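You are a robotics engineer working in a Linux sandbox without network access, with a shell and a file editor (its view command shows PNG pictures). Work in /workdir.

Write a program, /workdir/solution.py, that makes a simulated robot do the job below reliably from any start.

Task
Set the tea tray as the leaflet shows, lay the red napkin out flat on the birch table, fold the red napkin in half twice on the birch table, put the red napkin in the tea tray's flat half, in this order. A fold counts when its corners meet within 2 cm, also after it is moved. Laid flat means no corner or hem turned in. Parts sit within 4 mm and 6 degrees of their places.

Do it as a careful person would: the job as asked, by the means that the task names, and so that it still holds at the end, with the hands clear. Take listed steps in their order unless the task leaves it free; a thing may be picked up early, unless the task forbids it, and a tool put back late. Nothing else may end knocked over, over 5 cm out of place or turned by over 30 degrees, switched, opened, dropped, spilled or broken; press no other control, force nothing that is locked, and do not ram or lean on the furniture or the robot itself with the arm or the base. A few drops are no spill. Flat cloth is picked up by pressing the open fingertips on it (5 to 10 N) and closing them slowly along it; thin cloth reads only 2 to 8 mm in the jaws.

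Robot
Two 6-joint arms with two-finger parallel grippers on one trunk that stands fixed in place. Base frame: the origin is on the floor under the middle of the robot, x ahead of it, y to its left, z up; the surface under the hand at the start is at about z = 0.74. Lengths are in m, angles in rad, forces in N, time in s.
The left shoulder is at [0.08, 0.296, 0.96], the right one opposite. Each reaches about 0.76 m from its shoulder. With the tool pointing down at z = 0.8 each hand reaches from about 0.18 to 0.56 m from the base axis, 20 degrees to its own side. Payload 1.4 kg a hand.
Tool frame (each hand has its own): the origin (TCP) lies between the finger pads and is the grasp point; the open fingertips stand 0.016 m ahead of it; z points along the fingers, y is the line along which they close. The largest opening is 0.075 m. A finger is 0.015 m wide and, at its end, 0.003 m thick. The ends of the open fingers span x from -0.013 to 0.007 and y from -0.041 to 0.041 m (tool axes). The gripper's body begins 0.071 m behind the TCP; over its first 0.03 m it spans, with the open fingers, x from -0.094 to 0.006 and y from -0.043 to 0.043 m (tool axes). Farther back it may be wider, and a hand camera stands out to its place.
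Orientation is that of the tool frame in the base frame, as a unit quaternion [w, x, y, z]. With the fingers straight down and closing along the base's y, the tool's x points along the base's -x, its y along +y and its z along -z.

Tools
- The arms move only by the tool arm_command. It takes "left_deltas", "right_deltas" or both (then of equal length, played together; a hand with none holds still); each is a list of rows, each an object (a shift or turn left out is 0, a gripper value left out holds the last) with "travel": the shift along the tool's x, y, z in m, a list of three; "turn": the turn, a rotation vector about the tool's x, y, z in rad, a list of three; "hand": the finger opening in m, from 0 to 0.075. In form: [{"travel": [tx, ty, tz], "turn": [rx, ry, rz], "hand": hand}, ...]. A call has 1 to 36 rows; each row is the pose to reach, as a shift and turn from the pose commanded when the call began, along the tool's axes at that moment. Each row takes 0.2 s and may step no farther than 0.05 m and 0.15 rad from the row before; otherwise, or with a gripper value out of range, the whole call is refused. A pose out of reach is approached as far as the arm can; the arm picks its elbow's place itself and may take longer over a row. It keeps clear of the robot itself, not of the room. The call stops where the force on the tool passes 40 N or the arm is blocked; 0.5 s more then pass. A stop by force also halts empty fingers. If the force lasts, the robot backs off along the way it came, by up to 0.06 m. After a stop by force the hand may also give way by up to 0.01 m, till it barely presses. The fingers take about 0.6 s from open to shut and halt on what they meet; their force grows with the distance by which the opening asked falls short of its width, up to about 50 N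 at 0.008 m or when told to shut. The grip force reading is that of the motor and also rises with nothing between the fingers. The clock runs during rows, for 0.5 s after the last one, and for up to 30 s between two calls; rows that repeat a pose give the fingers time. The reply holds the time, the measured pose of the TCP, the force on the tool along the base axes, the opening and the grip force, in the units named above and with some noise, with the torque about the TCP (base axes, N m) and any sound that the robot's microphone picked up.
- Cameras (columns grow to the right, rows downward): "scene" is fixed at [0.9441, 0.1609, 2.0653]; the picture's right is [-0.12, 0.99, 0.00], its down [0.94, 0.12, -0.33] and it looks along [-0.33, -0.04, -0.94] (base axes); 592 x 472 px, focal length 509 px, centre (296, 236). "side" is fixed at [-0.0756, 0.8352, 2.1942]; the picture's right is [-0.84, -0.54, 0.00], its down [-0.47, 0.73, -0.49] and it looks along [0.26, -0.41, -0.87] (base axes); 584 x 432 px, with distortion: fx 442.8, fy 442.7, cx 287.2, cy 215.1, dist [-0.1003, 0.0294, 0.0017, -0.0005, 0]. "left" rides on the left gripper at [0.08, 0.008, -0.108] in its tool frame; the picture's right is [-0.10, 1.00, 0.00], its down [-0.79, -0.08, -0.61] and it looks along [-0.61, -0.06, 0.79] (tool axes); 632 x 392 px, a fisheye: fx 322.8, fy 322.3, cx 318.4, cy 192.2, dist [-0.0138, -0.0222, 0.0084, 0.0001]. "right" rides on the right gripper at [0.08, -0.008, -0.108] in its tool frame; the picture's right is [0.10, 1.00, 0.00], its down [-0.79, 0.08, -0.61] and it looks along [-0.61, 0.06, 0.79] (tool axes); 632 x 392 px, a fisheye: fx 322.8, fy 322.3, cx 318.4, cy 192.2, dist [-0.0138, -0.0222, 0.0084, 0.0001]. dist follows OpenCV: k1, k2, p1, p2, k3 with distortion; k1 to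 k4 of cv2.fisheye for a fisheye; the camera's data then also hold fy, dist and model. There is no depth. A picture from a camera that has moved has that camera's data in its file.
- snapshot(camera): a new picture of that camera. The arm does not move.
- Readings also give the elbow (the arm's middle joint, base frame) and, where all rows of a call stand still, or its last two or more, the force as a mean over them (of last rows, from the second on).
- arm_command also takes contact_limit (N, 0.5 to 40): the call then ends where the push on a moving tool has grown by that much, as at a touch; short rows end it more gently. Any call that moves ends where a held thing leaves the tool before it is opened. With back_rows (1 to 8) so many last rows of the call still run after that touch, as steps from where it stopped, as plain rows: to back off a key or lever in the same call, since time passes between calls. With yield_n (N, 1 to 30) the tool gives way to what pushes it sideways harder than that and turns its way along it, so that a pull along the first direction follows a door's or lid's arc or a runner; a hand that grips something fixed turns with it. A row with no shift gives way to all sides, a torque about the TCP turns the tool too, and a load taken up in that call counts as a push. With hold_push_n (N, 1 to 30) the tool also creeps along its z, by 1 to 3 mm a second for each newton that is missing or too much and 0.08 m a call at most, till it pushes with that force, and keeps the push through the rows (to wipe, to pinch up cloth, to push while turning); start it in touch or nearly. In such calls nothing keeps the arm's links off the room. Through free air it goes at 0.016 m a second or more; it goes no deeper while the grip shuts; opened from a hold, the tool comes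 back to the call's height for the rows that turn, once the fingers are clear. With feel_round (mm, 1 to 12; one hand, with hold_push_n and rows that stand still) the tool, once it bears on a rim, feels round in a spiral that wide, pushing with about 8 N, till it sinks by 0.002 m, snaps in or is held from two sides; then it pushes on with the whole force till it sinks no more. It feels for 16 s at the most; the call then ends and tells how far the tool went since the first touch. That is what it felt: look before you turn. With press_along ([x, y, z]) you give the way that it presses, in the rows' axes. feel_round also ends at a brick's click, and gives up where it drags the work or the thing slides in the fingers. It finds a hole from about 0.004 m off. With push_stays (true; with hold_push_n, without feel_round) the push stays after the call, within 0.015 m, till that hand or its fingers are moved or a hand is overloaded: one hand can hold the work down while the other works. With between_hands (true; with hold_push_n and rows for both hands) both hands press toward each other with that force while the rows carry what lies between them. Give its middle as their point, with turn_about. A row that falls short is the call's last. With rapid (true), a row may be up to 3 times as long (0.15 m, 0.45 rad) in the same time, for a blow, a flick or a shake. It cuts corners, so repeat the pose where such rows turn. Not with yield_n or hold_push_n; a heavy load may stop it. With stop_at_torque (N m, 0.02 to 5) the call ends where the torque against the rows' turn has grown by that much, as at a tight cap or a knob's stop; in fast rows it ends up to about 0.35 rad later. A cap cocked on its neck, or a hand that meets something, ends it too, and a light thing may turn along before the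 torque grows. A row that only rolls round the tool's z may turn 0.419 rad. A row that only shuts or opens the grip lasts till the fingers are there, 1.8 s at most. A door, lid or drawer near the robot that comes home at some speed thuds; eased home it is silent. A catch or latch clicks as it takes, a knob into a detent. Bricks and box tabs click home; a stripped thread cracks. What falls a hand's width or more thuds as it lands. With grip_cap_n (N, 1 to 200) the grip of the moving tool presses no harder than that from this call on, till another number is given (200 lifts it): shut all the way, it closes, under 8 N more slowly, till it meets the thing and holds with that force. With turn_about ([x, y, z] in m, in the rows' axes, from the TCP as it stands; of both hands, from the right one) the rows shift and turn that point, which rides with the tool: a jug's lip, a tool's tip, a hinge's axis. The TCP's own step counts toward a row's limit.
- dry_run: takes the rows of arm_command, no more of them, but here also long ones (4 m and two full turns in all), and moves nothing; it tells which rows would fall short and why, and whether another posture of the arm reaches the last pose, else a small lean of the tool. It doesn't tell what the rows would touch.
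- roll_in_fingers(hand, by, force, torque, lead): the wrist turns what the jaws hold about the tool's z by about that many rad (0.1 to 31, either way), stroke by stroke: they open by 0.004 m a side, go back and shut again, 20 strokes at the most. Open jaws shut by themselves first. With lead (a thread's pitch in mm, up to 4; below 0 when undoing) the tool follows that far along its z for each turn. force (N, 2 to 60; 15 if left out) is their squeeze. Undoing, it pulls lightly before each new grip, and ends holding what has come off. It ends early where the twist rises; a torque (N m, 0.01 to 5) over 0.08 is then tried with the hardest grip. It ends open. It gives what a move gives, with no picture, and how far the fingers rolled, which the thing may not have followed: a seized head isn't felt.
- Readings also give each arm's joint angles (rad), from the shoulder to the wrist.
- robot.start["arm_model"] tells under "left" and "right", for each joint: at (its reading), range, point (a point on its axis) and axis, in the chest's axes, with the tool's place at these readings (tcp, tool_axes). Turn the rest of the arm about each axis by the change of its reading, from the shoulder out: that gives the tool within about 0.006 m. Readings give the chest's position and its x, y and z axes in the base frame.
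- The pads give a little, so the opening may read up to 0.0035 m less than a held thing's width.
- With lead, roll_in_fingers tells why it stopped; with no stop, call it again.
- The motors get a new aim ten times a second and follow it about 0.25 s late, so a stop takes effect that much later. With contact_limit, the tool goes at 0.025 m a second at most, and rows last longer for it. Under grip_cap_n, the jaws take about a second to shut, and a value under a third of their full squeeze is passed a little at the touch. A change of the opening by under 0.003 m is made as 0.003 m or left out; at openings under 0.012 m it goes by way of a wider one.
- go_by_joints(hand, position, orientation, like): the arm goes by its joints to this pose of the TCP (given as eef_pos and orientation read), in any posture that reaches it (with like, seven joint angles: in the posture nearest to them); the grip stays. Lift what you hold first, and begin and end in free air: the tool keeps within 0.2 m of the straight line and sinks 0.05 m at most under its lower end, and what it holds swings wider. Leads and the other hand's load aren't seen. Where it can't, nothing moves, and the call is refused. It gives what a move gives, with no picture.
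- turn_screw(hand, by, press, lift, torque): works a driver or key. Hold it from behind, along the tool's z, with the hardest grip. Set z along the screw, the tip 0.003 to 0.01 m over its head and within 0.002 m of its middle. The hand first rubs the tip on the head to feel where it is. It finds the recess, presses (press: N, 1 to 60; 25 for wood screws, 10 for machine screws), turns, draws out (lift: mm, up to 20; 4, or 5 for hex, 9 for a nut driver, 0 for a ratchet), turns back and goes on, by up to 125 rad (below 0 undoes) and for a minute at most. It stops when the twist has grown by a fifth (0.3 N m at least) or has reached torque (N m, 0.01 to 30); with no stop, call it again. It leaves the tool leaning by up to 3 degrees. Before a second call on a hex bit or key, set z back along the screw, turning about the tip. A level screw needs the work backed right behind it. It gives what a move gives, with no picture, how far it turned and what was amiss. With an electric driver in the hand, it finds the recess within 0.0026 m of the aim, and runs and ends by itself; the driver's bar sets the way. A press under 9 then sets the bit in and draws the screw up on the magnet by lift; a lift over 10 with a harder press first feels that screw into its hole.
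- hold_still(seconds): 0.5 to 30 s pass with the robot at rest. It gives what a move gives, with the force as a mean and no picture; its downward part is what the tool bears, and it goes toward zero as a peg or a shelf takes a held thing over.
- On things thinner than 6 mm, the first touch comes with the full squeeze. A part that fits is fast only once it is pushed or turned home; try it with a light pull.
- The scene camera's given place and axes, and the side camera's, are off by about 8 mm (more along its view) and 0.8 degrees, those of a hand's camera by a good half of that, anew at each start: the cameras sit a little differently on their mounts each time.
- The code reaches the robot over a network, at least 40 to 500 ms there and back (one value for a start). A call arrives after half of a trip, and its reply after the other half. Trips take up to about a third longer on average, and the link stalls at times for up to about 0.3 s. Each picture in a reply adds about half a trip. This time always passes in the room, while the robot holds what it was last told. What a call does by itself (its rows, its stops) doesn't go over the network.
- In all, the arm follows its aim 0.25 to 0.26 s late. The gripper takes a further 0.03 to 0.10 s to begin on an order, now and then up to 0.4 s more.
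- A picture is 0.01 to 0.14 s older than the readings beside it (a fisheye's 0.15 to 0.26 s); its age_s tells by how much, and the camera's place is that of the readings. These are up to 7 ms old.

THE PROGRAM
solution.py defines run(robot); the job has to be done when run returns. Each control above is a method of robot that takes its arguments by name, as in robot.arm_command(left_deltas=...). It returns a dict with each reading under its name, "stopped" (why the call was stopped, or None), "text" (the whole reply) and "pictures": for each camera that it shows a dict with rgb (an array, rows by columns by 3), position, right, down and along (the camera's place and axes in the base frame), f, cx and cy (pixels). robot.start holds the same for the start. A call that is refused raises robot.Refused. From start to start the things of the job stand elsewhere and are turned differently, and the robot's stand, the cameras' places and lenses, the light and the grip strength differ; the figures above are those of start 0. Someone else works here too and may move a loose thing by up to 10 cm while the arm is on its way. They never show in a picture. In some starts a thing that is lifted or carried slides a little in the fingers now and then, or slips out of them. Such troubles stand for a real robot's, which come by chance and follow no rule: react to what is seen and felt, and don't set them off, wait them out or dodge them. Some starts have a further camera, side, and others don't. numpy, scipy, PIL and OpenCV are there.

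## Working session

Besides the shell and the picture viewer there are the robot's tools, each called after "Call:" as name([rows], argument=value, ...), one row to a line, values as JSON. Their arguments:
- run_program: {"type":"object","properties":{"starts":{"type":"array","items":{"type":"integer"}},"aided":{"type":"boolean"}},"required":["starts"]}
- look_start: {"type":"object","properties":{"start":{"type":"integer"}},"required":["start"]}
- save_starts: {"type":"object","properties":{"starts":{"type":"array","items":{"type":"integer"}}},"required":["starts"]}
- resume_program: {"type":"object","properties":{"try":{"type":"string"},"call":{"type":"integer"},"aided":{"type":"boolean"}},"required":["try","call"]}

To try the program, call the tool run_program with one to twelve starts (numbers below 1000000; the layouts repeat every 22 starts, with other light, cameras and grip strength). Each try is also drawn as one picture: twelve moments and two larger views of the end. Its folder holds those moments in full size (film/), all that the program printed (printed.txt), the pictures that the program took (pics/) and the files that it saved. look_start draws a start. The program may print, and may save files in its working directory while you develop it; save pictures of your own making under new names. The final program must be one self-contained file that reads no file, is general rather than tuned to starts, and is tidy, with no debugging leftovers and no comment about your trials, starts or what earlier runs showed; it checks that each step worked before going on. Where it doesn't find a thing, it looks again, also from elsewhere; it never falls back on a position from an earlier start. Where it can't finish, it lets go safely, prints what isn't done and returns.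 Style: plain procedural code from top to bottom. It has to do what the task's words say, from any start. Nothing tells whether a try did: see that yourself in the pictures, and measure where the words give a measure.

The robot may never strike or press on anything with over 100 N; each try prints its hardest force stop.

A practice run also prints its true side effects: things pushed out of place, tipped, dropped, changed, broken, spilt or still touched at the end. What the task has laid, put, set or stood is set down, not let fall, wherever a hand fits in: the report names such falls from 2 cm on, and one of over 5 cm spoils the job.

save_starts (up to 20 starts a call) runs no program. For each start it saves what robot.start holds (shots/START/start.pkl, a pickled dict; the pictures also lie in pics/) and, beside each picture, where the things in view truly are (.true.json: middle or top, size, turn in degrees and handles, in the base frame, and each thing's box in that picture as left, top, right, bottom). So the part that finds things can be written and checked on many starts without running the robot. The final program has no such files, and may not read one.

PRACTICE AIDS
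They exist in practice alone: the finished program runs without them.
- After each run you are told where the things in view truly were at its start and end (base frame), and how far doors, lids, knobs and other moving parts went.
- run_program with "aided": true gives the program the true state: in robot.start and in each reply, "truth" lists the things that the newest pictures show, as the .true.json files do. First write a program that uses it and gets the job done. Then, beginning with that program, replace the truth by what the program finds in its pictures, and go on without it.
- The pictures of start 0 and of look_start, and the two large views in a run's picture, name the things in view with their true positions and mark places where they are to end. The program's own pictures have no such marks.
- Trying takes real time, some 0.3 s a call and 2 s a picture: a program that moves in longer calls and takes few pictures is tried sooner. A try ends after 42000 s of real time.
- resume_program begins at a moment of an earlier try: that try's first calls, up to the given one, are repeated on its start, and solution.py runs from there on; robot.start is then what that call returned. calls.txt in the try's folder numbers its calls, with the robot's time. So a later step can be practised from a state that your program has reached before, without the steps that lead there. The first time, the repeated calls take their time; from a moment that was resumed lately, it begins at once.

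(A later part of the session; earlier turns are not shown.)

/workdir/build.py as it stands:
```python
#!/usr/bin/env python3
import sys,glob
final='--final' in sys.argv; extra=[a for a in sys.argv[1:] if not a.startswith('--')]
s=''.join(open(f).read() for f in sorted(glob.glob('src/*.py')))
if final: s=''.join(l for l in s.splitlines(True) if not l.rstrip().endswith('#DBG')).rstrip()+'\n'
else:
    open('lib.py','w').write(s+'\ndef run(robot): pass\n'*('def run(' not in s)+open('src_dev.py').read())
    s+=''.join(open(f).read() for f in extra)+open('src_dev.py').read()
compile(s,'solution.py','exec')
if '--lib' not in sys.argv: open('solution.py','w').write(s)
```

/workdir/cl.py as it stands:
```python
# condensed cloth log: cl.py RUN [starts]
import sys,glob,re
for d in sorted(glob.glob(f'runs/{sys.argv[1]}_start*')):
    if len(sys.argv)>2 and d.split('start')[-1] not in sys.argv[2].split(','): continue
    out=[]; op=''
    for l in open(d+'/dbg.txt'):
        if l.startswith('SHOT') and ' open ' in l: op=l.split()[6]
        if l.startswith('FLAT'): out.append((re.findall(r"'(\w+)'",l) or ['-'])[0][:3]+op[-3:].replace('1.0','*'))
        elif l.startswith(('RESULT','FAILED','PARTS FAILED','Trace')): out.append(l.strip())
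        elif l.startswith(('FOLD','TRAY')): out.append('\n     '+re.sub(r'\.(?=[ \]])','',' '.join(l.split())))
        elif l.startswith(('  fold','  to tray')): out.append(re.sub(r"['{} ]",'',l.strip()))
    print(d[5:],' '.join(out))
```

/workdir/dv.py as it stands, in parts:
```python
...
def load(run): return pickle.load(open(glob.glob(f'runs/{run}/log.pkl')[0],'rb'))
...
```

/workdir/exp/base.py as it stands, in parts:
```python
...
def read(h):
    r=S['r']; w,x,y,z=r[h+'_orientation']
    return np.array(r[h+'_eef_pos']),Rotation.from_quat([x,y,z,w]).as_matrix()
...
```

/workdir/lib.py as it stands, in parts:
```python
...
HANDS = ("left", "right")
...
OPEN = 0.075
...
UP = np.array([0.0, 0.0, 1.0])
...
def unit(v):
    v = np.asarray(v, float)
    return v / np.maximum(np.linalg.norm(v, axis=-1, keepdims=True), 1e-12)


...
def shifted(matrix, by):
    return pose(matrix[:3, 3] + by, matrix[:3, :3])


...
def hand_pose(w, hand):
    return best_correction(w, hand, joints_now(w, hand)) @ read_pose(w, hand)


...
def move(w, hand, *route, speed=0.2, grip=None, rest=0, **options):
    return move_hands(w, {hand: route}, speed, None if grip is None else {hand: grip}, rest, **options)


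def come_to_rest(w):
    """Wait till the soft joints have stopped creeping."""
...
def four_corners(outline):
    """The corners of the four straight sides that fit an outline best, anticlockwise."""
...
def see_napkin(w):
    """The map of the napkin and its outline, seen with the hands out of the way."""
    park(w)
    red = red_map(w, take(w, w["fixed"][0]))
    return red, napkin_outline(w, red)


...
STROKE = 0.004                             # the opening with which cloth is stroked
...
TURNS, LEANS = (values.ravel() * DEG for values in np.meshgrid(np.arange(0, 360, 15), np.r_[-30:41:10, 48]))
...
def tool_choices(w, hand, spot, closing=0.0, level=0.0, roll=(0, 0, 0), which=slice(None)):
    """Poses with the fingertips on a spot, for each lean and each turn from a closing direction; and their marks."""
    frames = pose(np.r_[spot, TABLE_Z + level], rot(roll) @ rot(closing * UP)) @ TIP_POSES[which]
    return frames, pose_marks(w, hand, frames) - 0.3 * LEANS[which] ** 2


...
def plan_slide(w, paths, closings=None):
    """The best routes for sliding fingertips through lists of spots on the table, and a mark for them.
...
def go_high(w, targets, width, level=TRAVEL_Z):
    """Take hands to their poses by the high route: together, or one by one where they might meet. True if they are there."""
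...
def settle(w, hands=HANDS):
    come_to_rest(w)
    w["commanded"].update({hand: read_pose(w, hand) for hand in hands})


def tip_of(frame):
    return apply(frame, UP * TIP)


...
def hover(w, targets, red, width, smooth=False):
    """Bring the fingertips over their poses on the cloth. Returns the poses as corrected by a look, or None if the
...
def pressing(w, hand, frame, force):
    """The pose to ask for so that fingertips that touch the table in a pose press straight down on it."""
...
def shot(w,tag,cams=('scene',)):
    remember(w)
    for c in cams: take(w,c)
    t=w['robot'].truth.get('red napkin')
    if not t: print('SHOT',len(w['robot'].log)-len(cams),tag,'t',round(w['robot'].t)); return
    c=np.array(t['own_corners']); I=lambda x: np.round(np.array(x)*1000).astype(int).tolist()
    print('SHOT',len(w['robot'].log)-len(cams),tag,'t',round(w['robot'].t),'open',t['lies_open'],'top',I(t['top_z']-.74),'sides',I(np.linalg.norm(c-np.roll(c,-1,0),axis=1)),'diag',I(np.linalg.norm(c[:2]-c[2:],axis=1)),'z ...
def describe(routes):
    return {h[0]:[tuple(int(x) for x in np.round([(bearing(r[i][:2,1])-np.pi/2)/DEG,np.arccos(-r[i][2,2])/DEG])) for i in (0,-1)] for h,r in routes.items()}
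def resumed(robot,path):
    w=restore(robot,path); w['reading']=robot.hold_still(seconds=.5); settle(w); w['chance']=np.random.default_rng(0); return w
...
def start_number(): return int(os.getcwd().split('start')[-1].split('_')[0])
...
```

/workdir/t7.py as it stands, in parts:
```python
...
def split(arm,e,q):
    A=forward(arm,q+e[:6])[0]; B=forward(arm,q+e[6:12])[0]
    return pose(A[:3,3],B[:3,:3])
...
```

View /workdir/v/a.png

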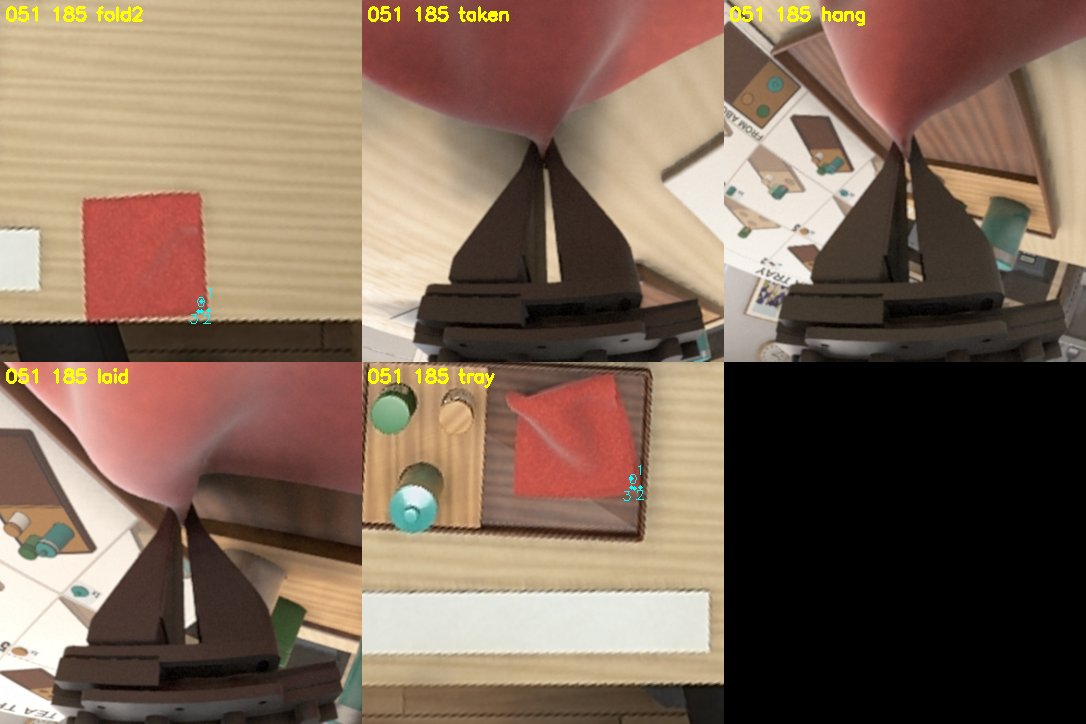

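```bash
cd /workdir && python3 cl.py 049 177,181,195 | cut -c1-250; for s in 181 195; do grep -E "^FLAT" runs/049_start$s/dbg.txt | tail -8 | tr -s ' ' | cut -c1-140; echo; done; cat t42.py | head -20; grep -h "SHOT.* flat " runs/049_start*/dbg.txt | awk '$7>0.985' | sed 's/.* z //; s/ w .*//' | tr '\n' ' '
```

```text
049_start177 -.36 spr.41 com.54 dra.67 dra.68 mis.68 com.75 lay.81 str.81 pus0.8 dra0.9 str.88 dra.93 lay.89 str.91 pus.88 RESULT False
049_start181 -.38 spr.56 com.56 mis.59 com.61 lay.95 dra.97 pus.88 dra0.9 dra.99 pus.87 dra.72 dra* dra.99 lay.92 str.98 RESULT False
049_start195 -.35 spr.44 com.61 dra.66 lay.81 com.81 lay.81 com.74 lay.77 dra.96 str.98 dra.97 pus.83 dra.99 dra.99 pus.84 RESULT False
FLAT ['draw'] 0.899 [275. 306. 286. 309.] [4. 5. 7. 3.] 8 lacks [34. 23. 7. 6.]
FLAT ['draw'] 0.998 [310. 308. 314. 310.] [ 6. 5. 6. 15.] 10 lacks [ 6. 14. 6. 4.]
FLAT ['push'] 0.861 [312. 272. 305. 266.] [3. 4. 5. 6.] 8 lacks [ 3. 3. 41. 49.]
FLAT ['draw'] 0.709 [312. 219. 305. 224.] [2. 3. 6. 5.] 5 lacks [ 2. 2. 95. 91.]
FLAT ['draw'] 1.013 [310. 318. 308. 316.] [11. 7. 7. 4.] 7 lacks [8. 5. 3. 5.]
FLAT ['draw'] 0.998 [311. 313. 310. 308.] [14. 7. 8. 4.] 10 lacks [14. 6. 6. 6.]
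FLAT ['lay'] 0.927 [310. 307. 312. 271.] [14. 10. 5. 5.] 10 lacks [45. 5. 2. 13.]
FLAT ['stroke'] 0.996 [314. 314. 311. 302.] [16. 11. 5. 4.] 12 lacks [17. 8. 6. 3.]

FLAT ['lay'] 0.779 [256. 280. 326. 248.] [ 4. 1. 10. 14.] 15 lacks [93. 17. 4. 10.]
FLAT ['draw'] 0.953 [291. 306. 320. 307.] [39. 1. 5. 11.] 28 lacks [54. 1. 3. 6.]
FLAT ['stroke'] 0.98 [305. 303. 314. 318.] [44. 2. 6. 6.] 31 lacks [42. 3. 2. 8.]
FLAT ['draw'] 0.972 [302. 305. 315. 313.] [41. 1. 4. 6.] 29 lacks [44. 3. 3. 4.]
FLAT ['push'] 0.822 [308. 257. 313. 253.] [1. 3. 3. 6.] 7 lacks [54. 54. 4. 3.]
FLAT ['draw'] 1.0 [305. 310. 313. 320.] [30. 2. 4. 4.] 21 lacks [29. 3. 1. 3.]
FLAT ['draw'] 0.994 [305. 313. 314. 310.] [25. 3. 4. 5.] 20 lacks [28. 2. 3. 2.]
FLAT ['push'] 0.833 [315. 258. 310. 254.] [1. 2. 3. 4.] 8 lacks [49. 53. 4. 4.]

# t42.py RUN start:index,... : enlarged top views with true corners and fitted quad
from dv import *
import sys
ims=[];L=[]
def top(w,v,T,res=.0008):
    tb=w['places']['table']; xs=tb[0]+np.arange(-.02,-.42,-res); ys=tb[1]+np.arange(-.08,-.5,-res)
    im=np.clip(top_view(v,v['rgb'],xs,ys,.002),0,255).astype(np.uint8).copy()
    P=lambda p:(int((ys[0]-p[1])/res),int((xs[0]-p[0])/res))
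    c=apply(on_table(tb)@inverse(on_table(np.r_[T['birch table']['top'][:2],0])),T['red napkin']['own_corners'])
    for i,p in enumerate(c):
        cv2.circle(im,P(p),2,(0,255,255),-1); cv2.putText(im,str(i),np.add(P(p),(8,8)).tolist(),0,.5,(0,255,255),1)
    q=four_corners(napkin_outline(w,red_map(w,v)))
    for p in q: cv2.circle(im,P(p),2,(255,255,0),-1)
    return im
for item in sys.argv[2].split(','):
    s,idx=item.split(':'); run=f'{sys.argv[1]}_start{s}'; log=load(run); k=0
    for l in open(f'runs/{run}/dbg.txt'):
        if l.startswith('SHOT') and l.split()[2]=='flat':
            if k==int(idx):
                c=int(l.split()[1]); w=state(run,c); v=view_at(w,log,c); T={t['name']:t for t in log[c][2]['truth']}
[1, 9, 1, 1] [1, 2, 1, 12] [1, 2, 1, 2] [1, 2, 1, 12] [2, 6, 1, 1] [1, 4, 1, 1] [1, 8, 1, 1] [1, 2, 1, 1] [1, 2, 1, 1] [1, 2, 1, 1] [1, 4, 1, 1] [1, 4, 1, 1] 
```

```bash
cd /workdir && python3 t42.py 049 181:9,181:12,181:13,195:13,195:14,177:12
```

```text
(no output)
```

View /workdir/v/a.png

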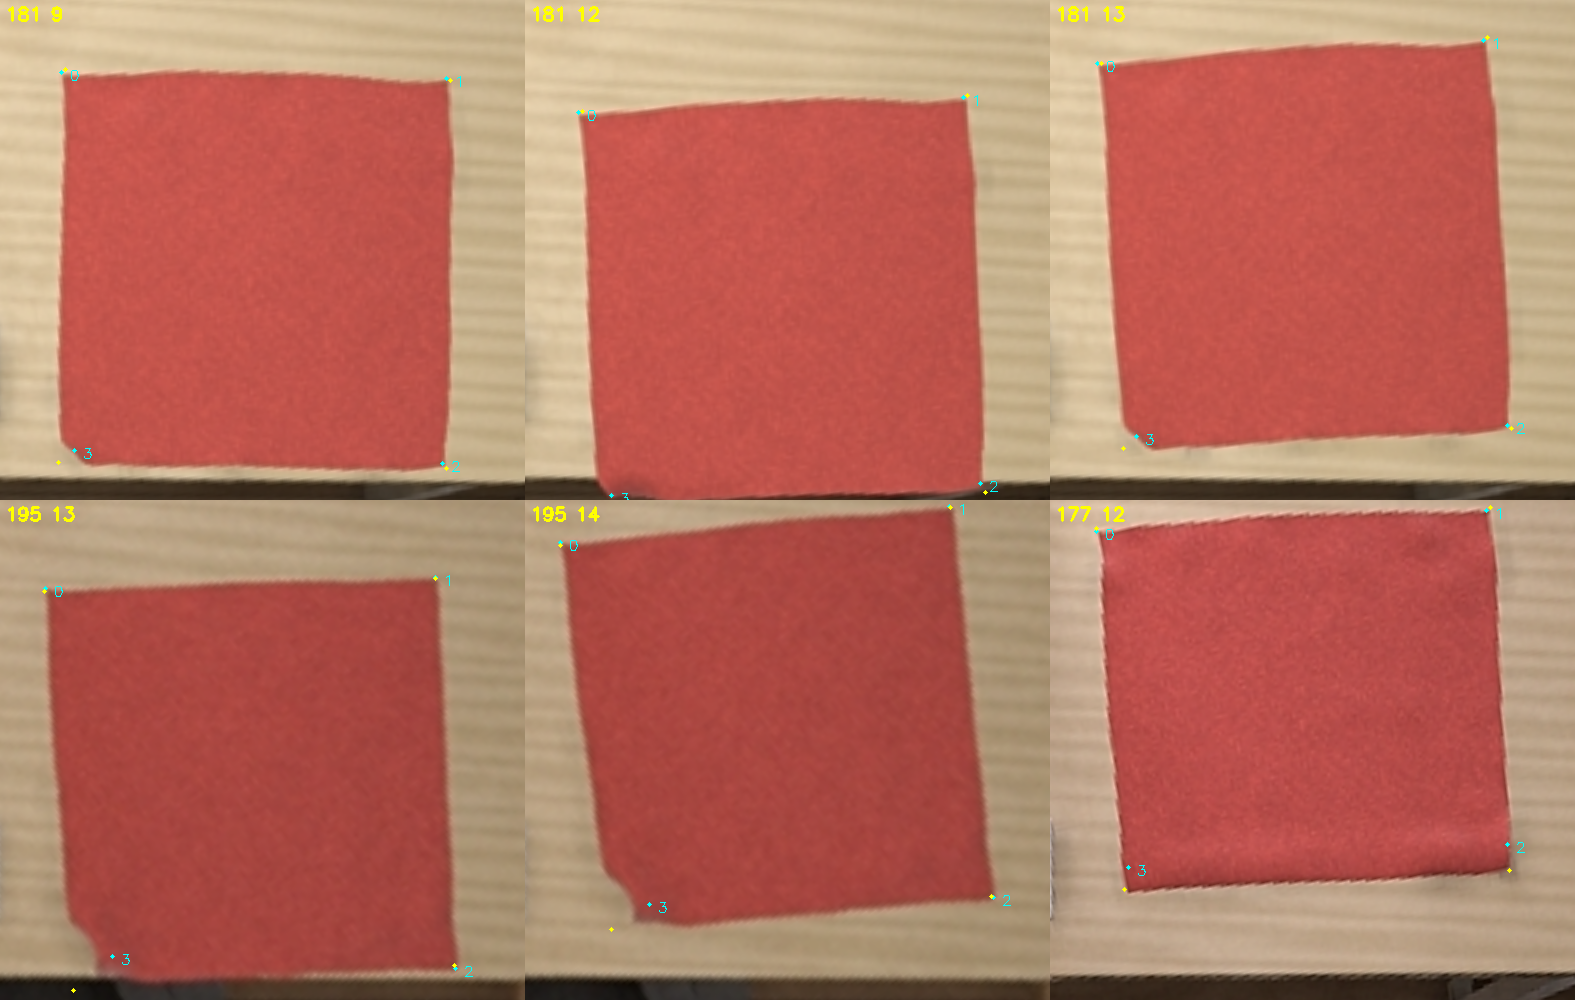

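```bash
cd /workdir && grep -E "CHECKPOINT flat(9|13|14) " runs/049_start181/dbg.txt runs/049_start195/dbg.txt | cut -d: -f1,2 | sed 's/runs.049_//'; cat > exp/k3.py <<'E'
def close_up(w,hand,spot,tag):
    frames,marks=tool_choices(w,hand,spot,0,.035); f=frames[np.argmax(np.minimum(marks,.6)+LEANS*.2)]
    go_high(w,{hand:f},OPEN); come_to_rest(w); shot(w,tag,[hand,'scene'])
def iron(w,red,o,corner,wait,force=6,level=.003):
    way=unit(corner-o.mean(0))
    plans=[plan_slide(w,{h:[corner-.045*way,corner-.008*way]}) for h in HANDS]; mark,routes=max(plans,key=lambda p:p[0]); hand=list(routes)[0]; print(mark,describe(routes))
    t=hover(w,{hand:routes[hand][0]},red,STROKE,True); a,b=routes[hand]
    move(w,hand,pressing(w,hand,a,3),speed=.03,rest=2); z=tip_of(hand_pose(w,hand))[2]-tip_of(a)[2]; print('touch',z)
    move(w,hand,shifted(a,UP*(z+level)),speed=.02,rest=2); settle(w,[hand]); print('level',tip_of(hand_pose(w,hand))[2]-tip_of(a)[2])
    move(w,hand,shifted(b,UP*(z+level)),speed=.02,rest=2); shot(w,'iron',[hand,'scene'])
    move(w,hand,pressing(w,hand,shifted(b,UP*z),force),speed=.02,rest=2); w['reading']=w['robot'].hold_still(seconds=wait); shot(w,'iron',[hand,'scene'])
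    move(w,hand,shifted(b,UP*.03),speed=.03); settle(w,[hand]); shot(w,'iron',[hand,'scene'])
    w['reading']=w['robot'].hold_still(seconds=10); shot(w,'later')
def run(robot):
    s=start_number(); w=resumed(robot,f'/workdir/runs/049_start{s}/w_flat{13 if s==181 else 14}.pkl')
    for wait in (2,25):
        red,o=see_napkin(w); shot(w,'flat'); c=four_corners(o); corner=c[cdist(c,o).min(1).argmax()]; print(cdist(c,o).min(1))
        if wait==2: close_up(w,'left',corner-.02*unit(corner-o.mean(0)),'near'); first=corner
        iron(w,red,o,c[np.linalg.norm(c-first,axis=1).argmin()],wait)
    red,o=see_napkin(w); shot(w,'flat'); print(cdist(four_corners(o),o).min(1))
E
./build.py exp/f1.py exp/k3.py
```

```text
start181/dbg.txt:CHECKPOINT flat9 call 551 t 1000.0
start181/dbg.txt:CHECKPOINT flat13 call 617 t 1130.4
start181/dbg.txt:CHECKPOINT flat14 call 653 t 1209.6
start195/dbg.txt:CHECKPOINT flat9 call 632 t 1036.1
start195/dbg.txt:CHECKPOINT flat13 call 697 t 1152.8
start195/dbg.txt:CHECKPOINT flat14 call 713 t 1180.3
```

Call:
resume_program(try="049_start181", call=617, aided=true)

```text
start 181: the program ran to its end; ended at 1278 s after 70 calls; force stops 0; side effects: none; picture: runs/052_start181/film.png
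truly, at the start (base frame, m): wooden tea tray middle [0.61, 0.28, 0.751], turned -90.0 degrees; tea cup middle [0.445, 0.522, 0.784], turned 81.0 degrees; mint tea tin middle [0.431, 0.219, 0.778], turned 89.0 degrees; sugar pot middle [0.395, 0.136, 0.77], turned -2.0 degrees; tea infuser middle [0.454, 0.409, 0.775], turned -5.0 degrees; cup lid middle [0.415, 0.32, 0.763], turned -90.0 degrees; sugar pot lid middle [0.399, 0.028, 0.753], turned -24.0 degrees; red napkin middle [0.483, -0.246, 0.756], its own corners [[0.554, -0.147, 0.747], [0.507, -0.269, 0.74], [0.499, -0.416, 0.741], [0.391, -0.176, 0.741]], 38% lying open; birch table top [0.73, 0.12, 0.74], turned -90.0 degrees; tea tray's flat half top [0.61, 0.204, 0.745], turned -90.0 degrees; drying board middle [0.415, 0.29, 0.744], turned -90.0 degrees
truly, at the end (base frame, m): wooden tea tray middle [0.61, 0.28, 0.751], turned -90.0 degrees; tea cup middle [0.557, 0.384, 0.781], turned 61.0 degrees; mint tea tin middle [0.664, 0.42, 0.775], turned 55.0 degrees; sugar pot middle [0.663, 0.34, 0.767], turned 29.0 degrees; tea infuser middle [0.557, 0.384, 0.8], turned -11.0 degrees; cup lid middle [0.558, 0.384, 0.835], turned -83.0 degrees; sugar pot lid middle [0.664, 0.34, 0.791], turned 59.0 degrees; red napkin middle [0.472, -0.122, 0.74], its own corners [[0.617, 0.044, 0.741], [0.635, -0.263, 0.742], [0.329, -0.288, 0.741], [0.309, 0.014, 0.738]], 100% lying open; birch table top [0.73, 0.12, 0.74], turned -90.0 degrees; tea tray's flat half top [0.61, 0.204, 0.745], turned -90.0 degrees; moisture meter middle [0.35, -0.667, 0.91], turned 90.0 degrees; copper watering jug middle [0.138, -0.731, 0.962], turned -70.0 degrees; drying board middle [0.415, 0.29, 0.744], turned -90.0 degrees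; soaking bowl middle [-0.07, -0.68, 0.928], turned 90.0 degrees
```

Call:
resume_program(try="049_start195", call=713, aided=true)

```text
start 195: the program ran to its end; ended at 1316 s after 68 calls; force stops 0; side effects: none; picture: runs/053_start195/film.png
truly, at the start (base frame, m): wooden tea tray middle [0.569, 0.386, 0.751], turned -89.0 degrees; tea cup middle [0.392, 0.622, 0.784], turned 116.0 degrees; mint tea tin middle [0.386, 0.323, 0.778], turned -13.0 degrees; sugar pot middle [0.308, 0.314, 0.766], turned -29.0 degrees; tea infuser middle [0.347, 0.53, 0.775], turned -67.0 degrees; cup lid middle [0.317, 0.448, 0.761], turned -91.0 degrees; sugar pot lid middle [0.403, 0.227, 0.757], turned -162.0 degrees; red napkin middle [0.453, -0.17, 0.757], its own corners [[0.474, -0.061, 0.75], [0.472, -0.166, 0.74], [0.53, -0.309, 0.767], [0.334, -0.137, 0.741]], 35% lying open; birch table top [0.68, 0.22, 0.74], turned -90.0 degrees; tea tray's flat half top [0.571, 0.309, 0.745], turned -89.0 degrees; drying board middle [0.365, 0.39, 0.744], turned -90.0 degrees
truly, at the end (base frame, m): wooden tea tray middle [0.569, 0.386, 0.751], turned -89.0 degrees; tea cup middle [0.515, 0.488, 0.781], turned 99.0 degrees; mint tea tin middle [0.62, 0.526, 0.775], turned 6.0 degrees; sugar pot middle [0.621, 0.447, 0.767], turned -92.0 degrees; tea infuser middle [0.515, 0.487, 0.8], turned -84.0 degrees; cup lid middle [0.516, 0.487, 0.835], turned -145.0 degrees; sugar pot lid middle [0.621, 0.447, 0.791], turned -135.0 degrees; red napkin middle [0.464, -0.044, 0.741], its own corners [[0.605, 0.13, 0.741], [0.635, -0.18, 0.744], [0.324, -0.221, 0.741], [0.312, 0.075, 0.741]], 100% lying open; birch table top [0.68, 0.22, 0.74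], turned -90.0 degrees; tea tray's flat half top [0.571, 0.309, 0.745], turned -89.0 degrees; moisture meter middle [0.3, -0.567, 0.91], turned 90.0 degrees; copper watering jug middle [0.088, -0.631, 0.962], turned -70.0 degrees; drying board middle [0.365, 0.39, 0.744], turned -90.0 degrees; soaking bowl middle [-0.12, -0.58, 0.928], turned 90.0 degrees; seedling tray middle [0.57, -0.61, 0.934], turned 90.0 degrees
```

```bash
cd /workdir; cat runs/05[23]_start*/dbg.txt | sed 's/array//g' | grep -v "look\|cloth shift" | cut -c1-150; python3 t55.py 052,053 near,iron 6 .72
```

```text
SHOT 5 flat t 1135 open 0.99 top 12 sides [309, 309, 296, 300] diag [437, 421] z [1, 2, 1, 12] w [749, 749]
[0.015  0.0071 0.0081 0.0043]
SHOT 9 near t 1145 open 0.99 top 12 sides [309, 309, 296, 300] diag [437, 421] z [1, 2, 1, 12] w [749, 749]
0.616 {'l': [(-150, 0), (-150, 0)]}
touch -0.0007236610547358691
level 0.00045607063769859124
SHOT 25 iron t 1170 open 1.0 top 12 sides [307, 306, 304, 305] diag [439, 425] z [1, 2, 1, 12] w [32, 749]
SHOT 29 iron t 1176 open 1.0 top 12 sides [307, 306, 304, 305] diag [439, 425] z [1, 2, 1, 12] w [32, 749]
SHOT 33 iron t 1180 open 1.0 top 12 sides [307, 306, 302, 304] diag [439, 423] z [1, 2, 1, 12] w [32, 749]
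SHOT 36 later t 1192 open 1.0 top 12 sides [307, 306, 302, 304] diag [439, 423] z [1, 2, 1, 12] w [32, 749]
SHOT 39 flat t 1200 open 1.0 top 12 sides [307, 306, 302, 304] diag [439, 423] z [1, 2, 1, 12] w [749, 749]
[0.0159 0.0065 0.005  0.0052]
0.616 {'l': [(-30, 0), (-30, 0)]}
touch -0.00145904874555558
level -0.0002769774650561718
SHOT 55 iron t 1228 open 1.0 top 6 sides [308, 307, 304, 310] diag [440, 429] z [1, 2, 1, 0] w [40, 749]
SHOT 59 iron t 1256 open 1.0 top 6 sides [308, 307, 304, 310] diag [440, 429] z [1, 2, 1, -1] w [40, 749]
SHOT 64 iron t 1261 open 1.0 top 7 sides [308, 307, 303, 309] diag [440, 428] z [1, 2, 1, -2] w [40, 749]
SHOT 67 later t 1272 open 1.0 top 7 sides [308, 307, 303, 309] diag [440, 428] z [1, 2, 1, -2] w [40, 749]
SHOT 70 flat t 1278 open 1.0 top 7 sides [308, 307, 303, 309] diag [440, 428] z [1, 2, 1, -2] w [749, 749]
[0.0095 0.0081 0.0058 0.0052]
SHOT 5 flat t 1184 open 0.99 top 14 sides [313, 315, 275, 298] diag [448, 399] z [1, 4, 1, 1] w [750, 750]
[0.0246 0.0022 0.004  0.0051]
SHOT 9 near t 1194 open 0.99 top 14 sides [313, 315, 275, 298] diag [448, 399] z [1, 4, 1, 1] w [750, 750]
0.616 {'l': [(-30, 0), (-30, 0)]}
touch 0.0004336990123050555
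level 0.0017142772333024192
SHOT 24 iron t 1217 open 1.0 top 5 sides [313, 314, 285, 300] diag [450, 405] z [1, 4, 1, 0] w [41, 750]
SHOT 28 iron t 1222 open 1.0 top 5 sides [313, 314, 284, 300] diag [449, 405] z [1, 4, 1, 0] w [41, 750]
SHOT 33 iron t 1226 open 1.0 top 10 sides [311, 313, 285, 298] diag [449, 403] z [1, 4, 1, 1] w [41, 750]
SHOT 36 later t 1237 open 1.0 top 10 sides [311, 313, 285, 298] diag [449, 403] z [1, 4, 1, 1] w [41, 750]
SHOT 39 flat t 1242 open 1.0 top 10 sides [311, 313, 285, 298] diag [449, 403] z [1, 4, 1, 1] w [746, 750]
[0.0221 0.0027 0.0034 0.0038]
0.616 {'l': [(-105, 0), (-105, 0)]}
touch 3.228953822831393e-05
level 0.0020653976815352415
SHOT 53 iron t 1266 open 1.0 top 6 sides [311, 314, 296, 298] diag [450, 412] z [1, 4, 1, 1] w [41, 750]
SHOT 57 iron t 1294 open 1.0 top 6 sides [311, 314, 296, 298] diag [450, 412] z [1, 4, 1, 1] w [41, 750]
SHOT 62 iron t 1298 open 1.0 top 6 sides [311, 314, 296, 298] diag [450, 412] z [1, 4, 1, 1] w [41, 750]
SHOT 65 later t 1309 open 1.0 top 6 sides [311, 314, 296, 298] diag [450, 412] z [1, 4, 1, 1] w [41, 750]
SHOT 68 flat t 1316 open 1.0 top 6 sides [311, 314, 296, 298] diag [450, 412] z [1, 4, 1, 1] w [750, 750]
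[0.0165 0.0023 0.0038 0.0035]
```

View /workdir/v/a.png

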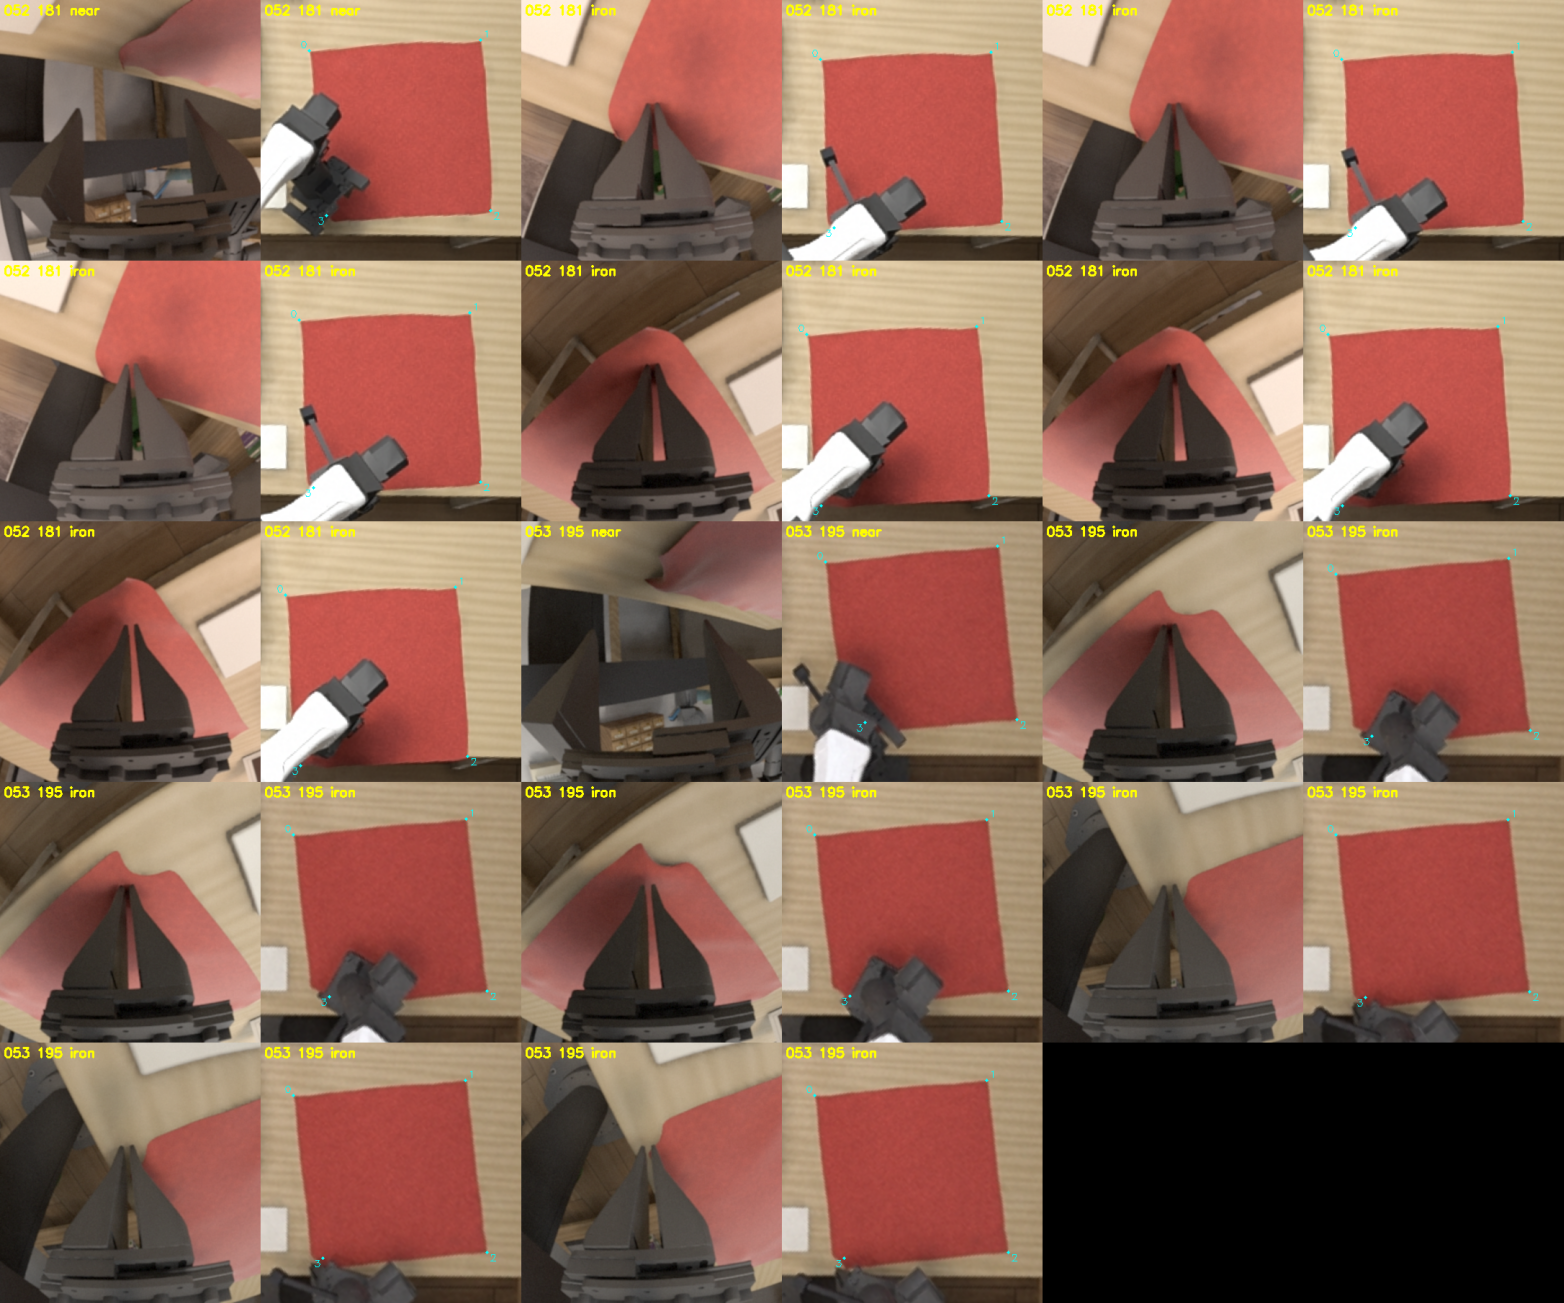

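```bash
cd /workdir
cat > t56.py <<'E'
import glob,re,collections,numpy as np
D=collections.defaultdict(list)
for d in sorted(glob.glob('runs/0[1-4]*')):
    s=int(d.split('start')[-1])
    try: t=open(d+'/dbg.txt').read()
    except: continue
    z=[]
    for m in re.finditer(r'SHOT \d+ (\w+) t \d+ open ([\d.]+) top \d+ sides \[(.*?)\] diag \[(.*?)\] z \[(.*?)\]',t):
        if float(m[2])>=.94 and m[1] not in('hang','laid'): z.append(''.join('0123456789ABCDEFGHIJKLMNOPQRSTUVWXYZ'[min(35,max(0,int(float(x))))] for x in m[5].replace(',',' ').split()))
    if z: D[s%22].append(d[5:8]+':'+' '.join(dict.fromkeys(z)))
for k in sorted(D): print(k,' | '.join(D[k])[:260])
E
python3 t56.py; python3 - <<'E'
import json,glob
for s in range(22):
    t=[x for x in (lambda j:j if isinstance(j,list) else j.get('things',j))(json.load(open(glob.glob(f'/workdir/shots/{s}/pics/*scene.true.json')[0]))) if x['name']=='red napkin'][0]
    print(s,[round((c[2]-.74)*1000) for c in t['own_corners']],end='; ')
E
```

```text
0 041:1811 | 044:1851 | 048:17U1 1711 1717 | 049:1911
1 041:13L1 13B2 | 048:1411 1001 1111 1161 1021
2 048:1611
3 047:1011 1411 | 049:1611
4 041:1301 1311
5 048:1318 | 049:1210 121B 121C 1212 121D
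6 046:1511 | 047:1011 1311 | 048:1719 1710 171B 1700 1711 171E | 049:2610 2611
7 040:5101 | 048:1610 1611 1600
8 041:1311 2311 3311 | 049:1411
9 048:1811 1810 1814 1815 | 049:1811
10 049:1117 1111 1115
11 017:1911 | 017:1A10 1A12 1A11 | 018:1A12 | 021:1A12
12 041:1111 | 042:1111 | 043:1111 1110 | 048:1211 | 049:1211 1200
13 048:1715 171I 171H 1744 1714 1700
14 049:1411
15 041:11A1
16 049:1211
19 049:1E11 1D11 1411
20 048:1111 1116 111B
0 [25, 1, 10, 1]; 1 [21, 1, 21, 1]; 2 [9, 1, 1, 1]; 3 [25, 1, 1, 1]; 4 [16, 1, 1, 1]; 5 [7, 0, 1, 1]; 6 [14, 1, 26, 1]; 7 [9, 1, 38, 1]; 8 [19, 0, 1, 1]; 9 [24, 1, 1, 1]; 10 [17, 1, 1, 1]; 11 [23, 1, 1, 1]; 12 [26, 1, 1, 1]; 13 [12, 1, 21, 1]; 14 [24, 1, 23, 1]; 15 [21, 1, 1, 1]; 16 [13, 1, 28, 1]; 17 [14, 1, 24, 1]; 18 [15, 1, 30, 1]; 19 [10, 0, 27, 1]; 20 [13, 1, 3, 1]; 21 [11, 1, 1, 1]; 
```

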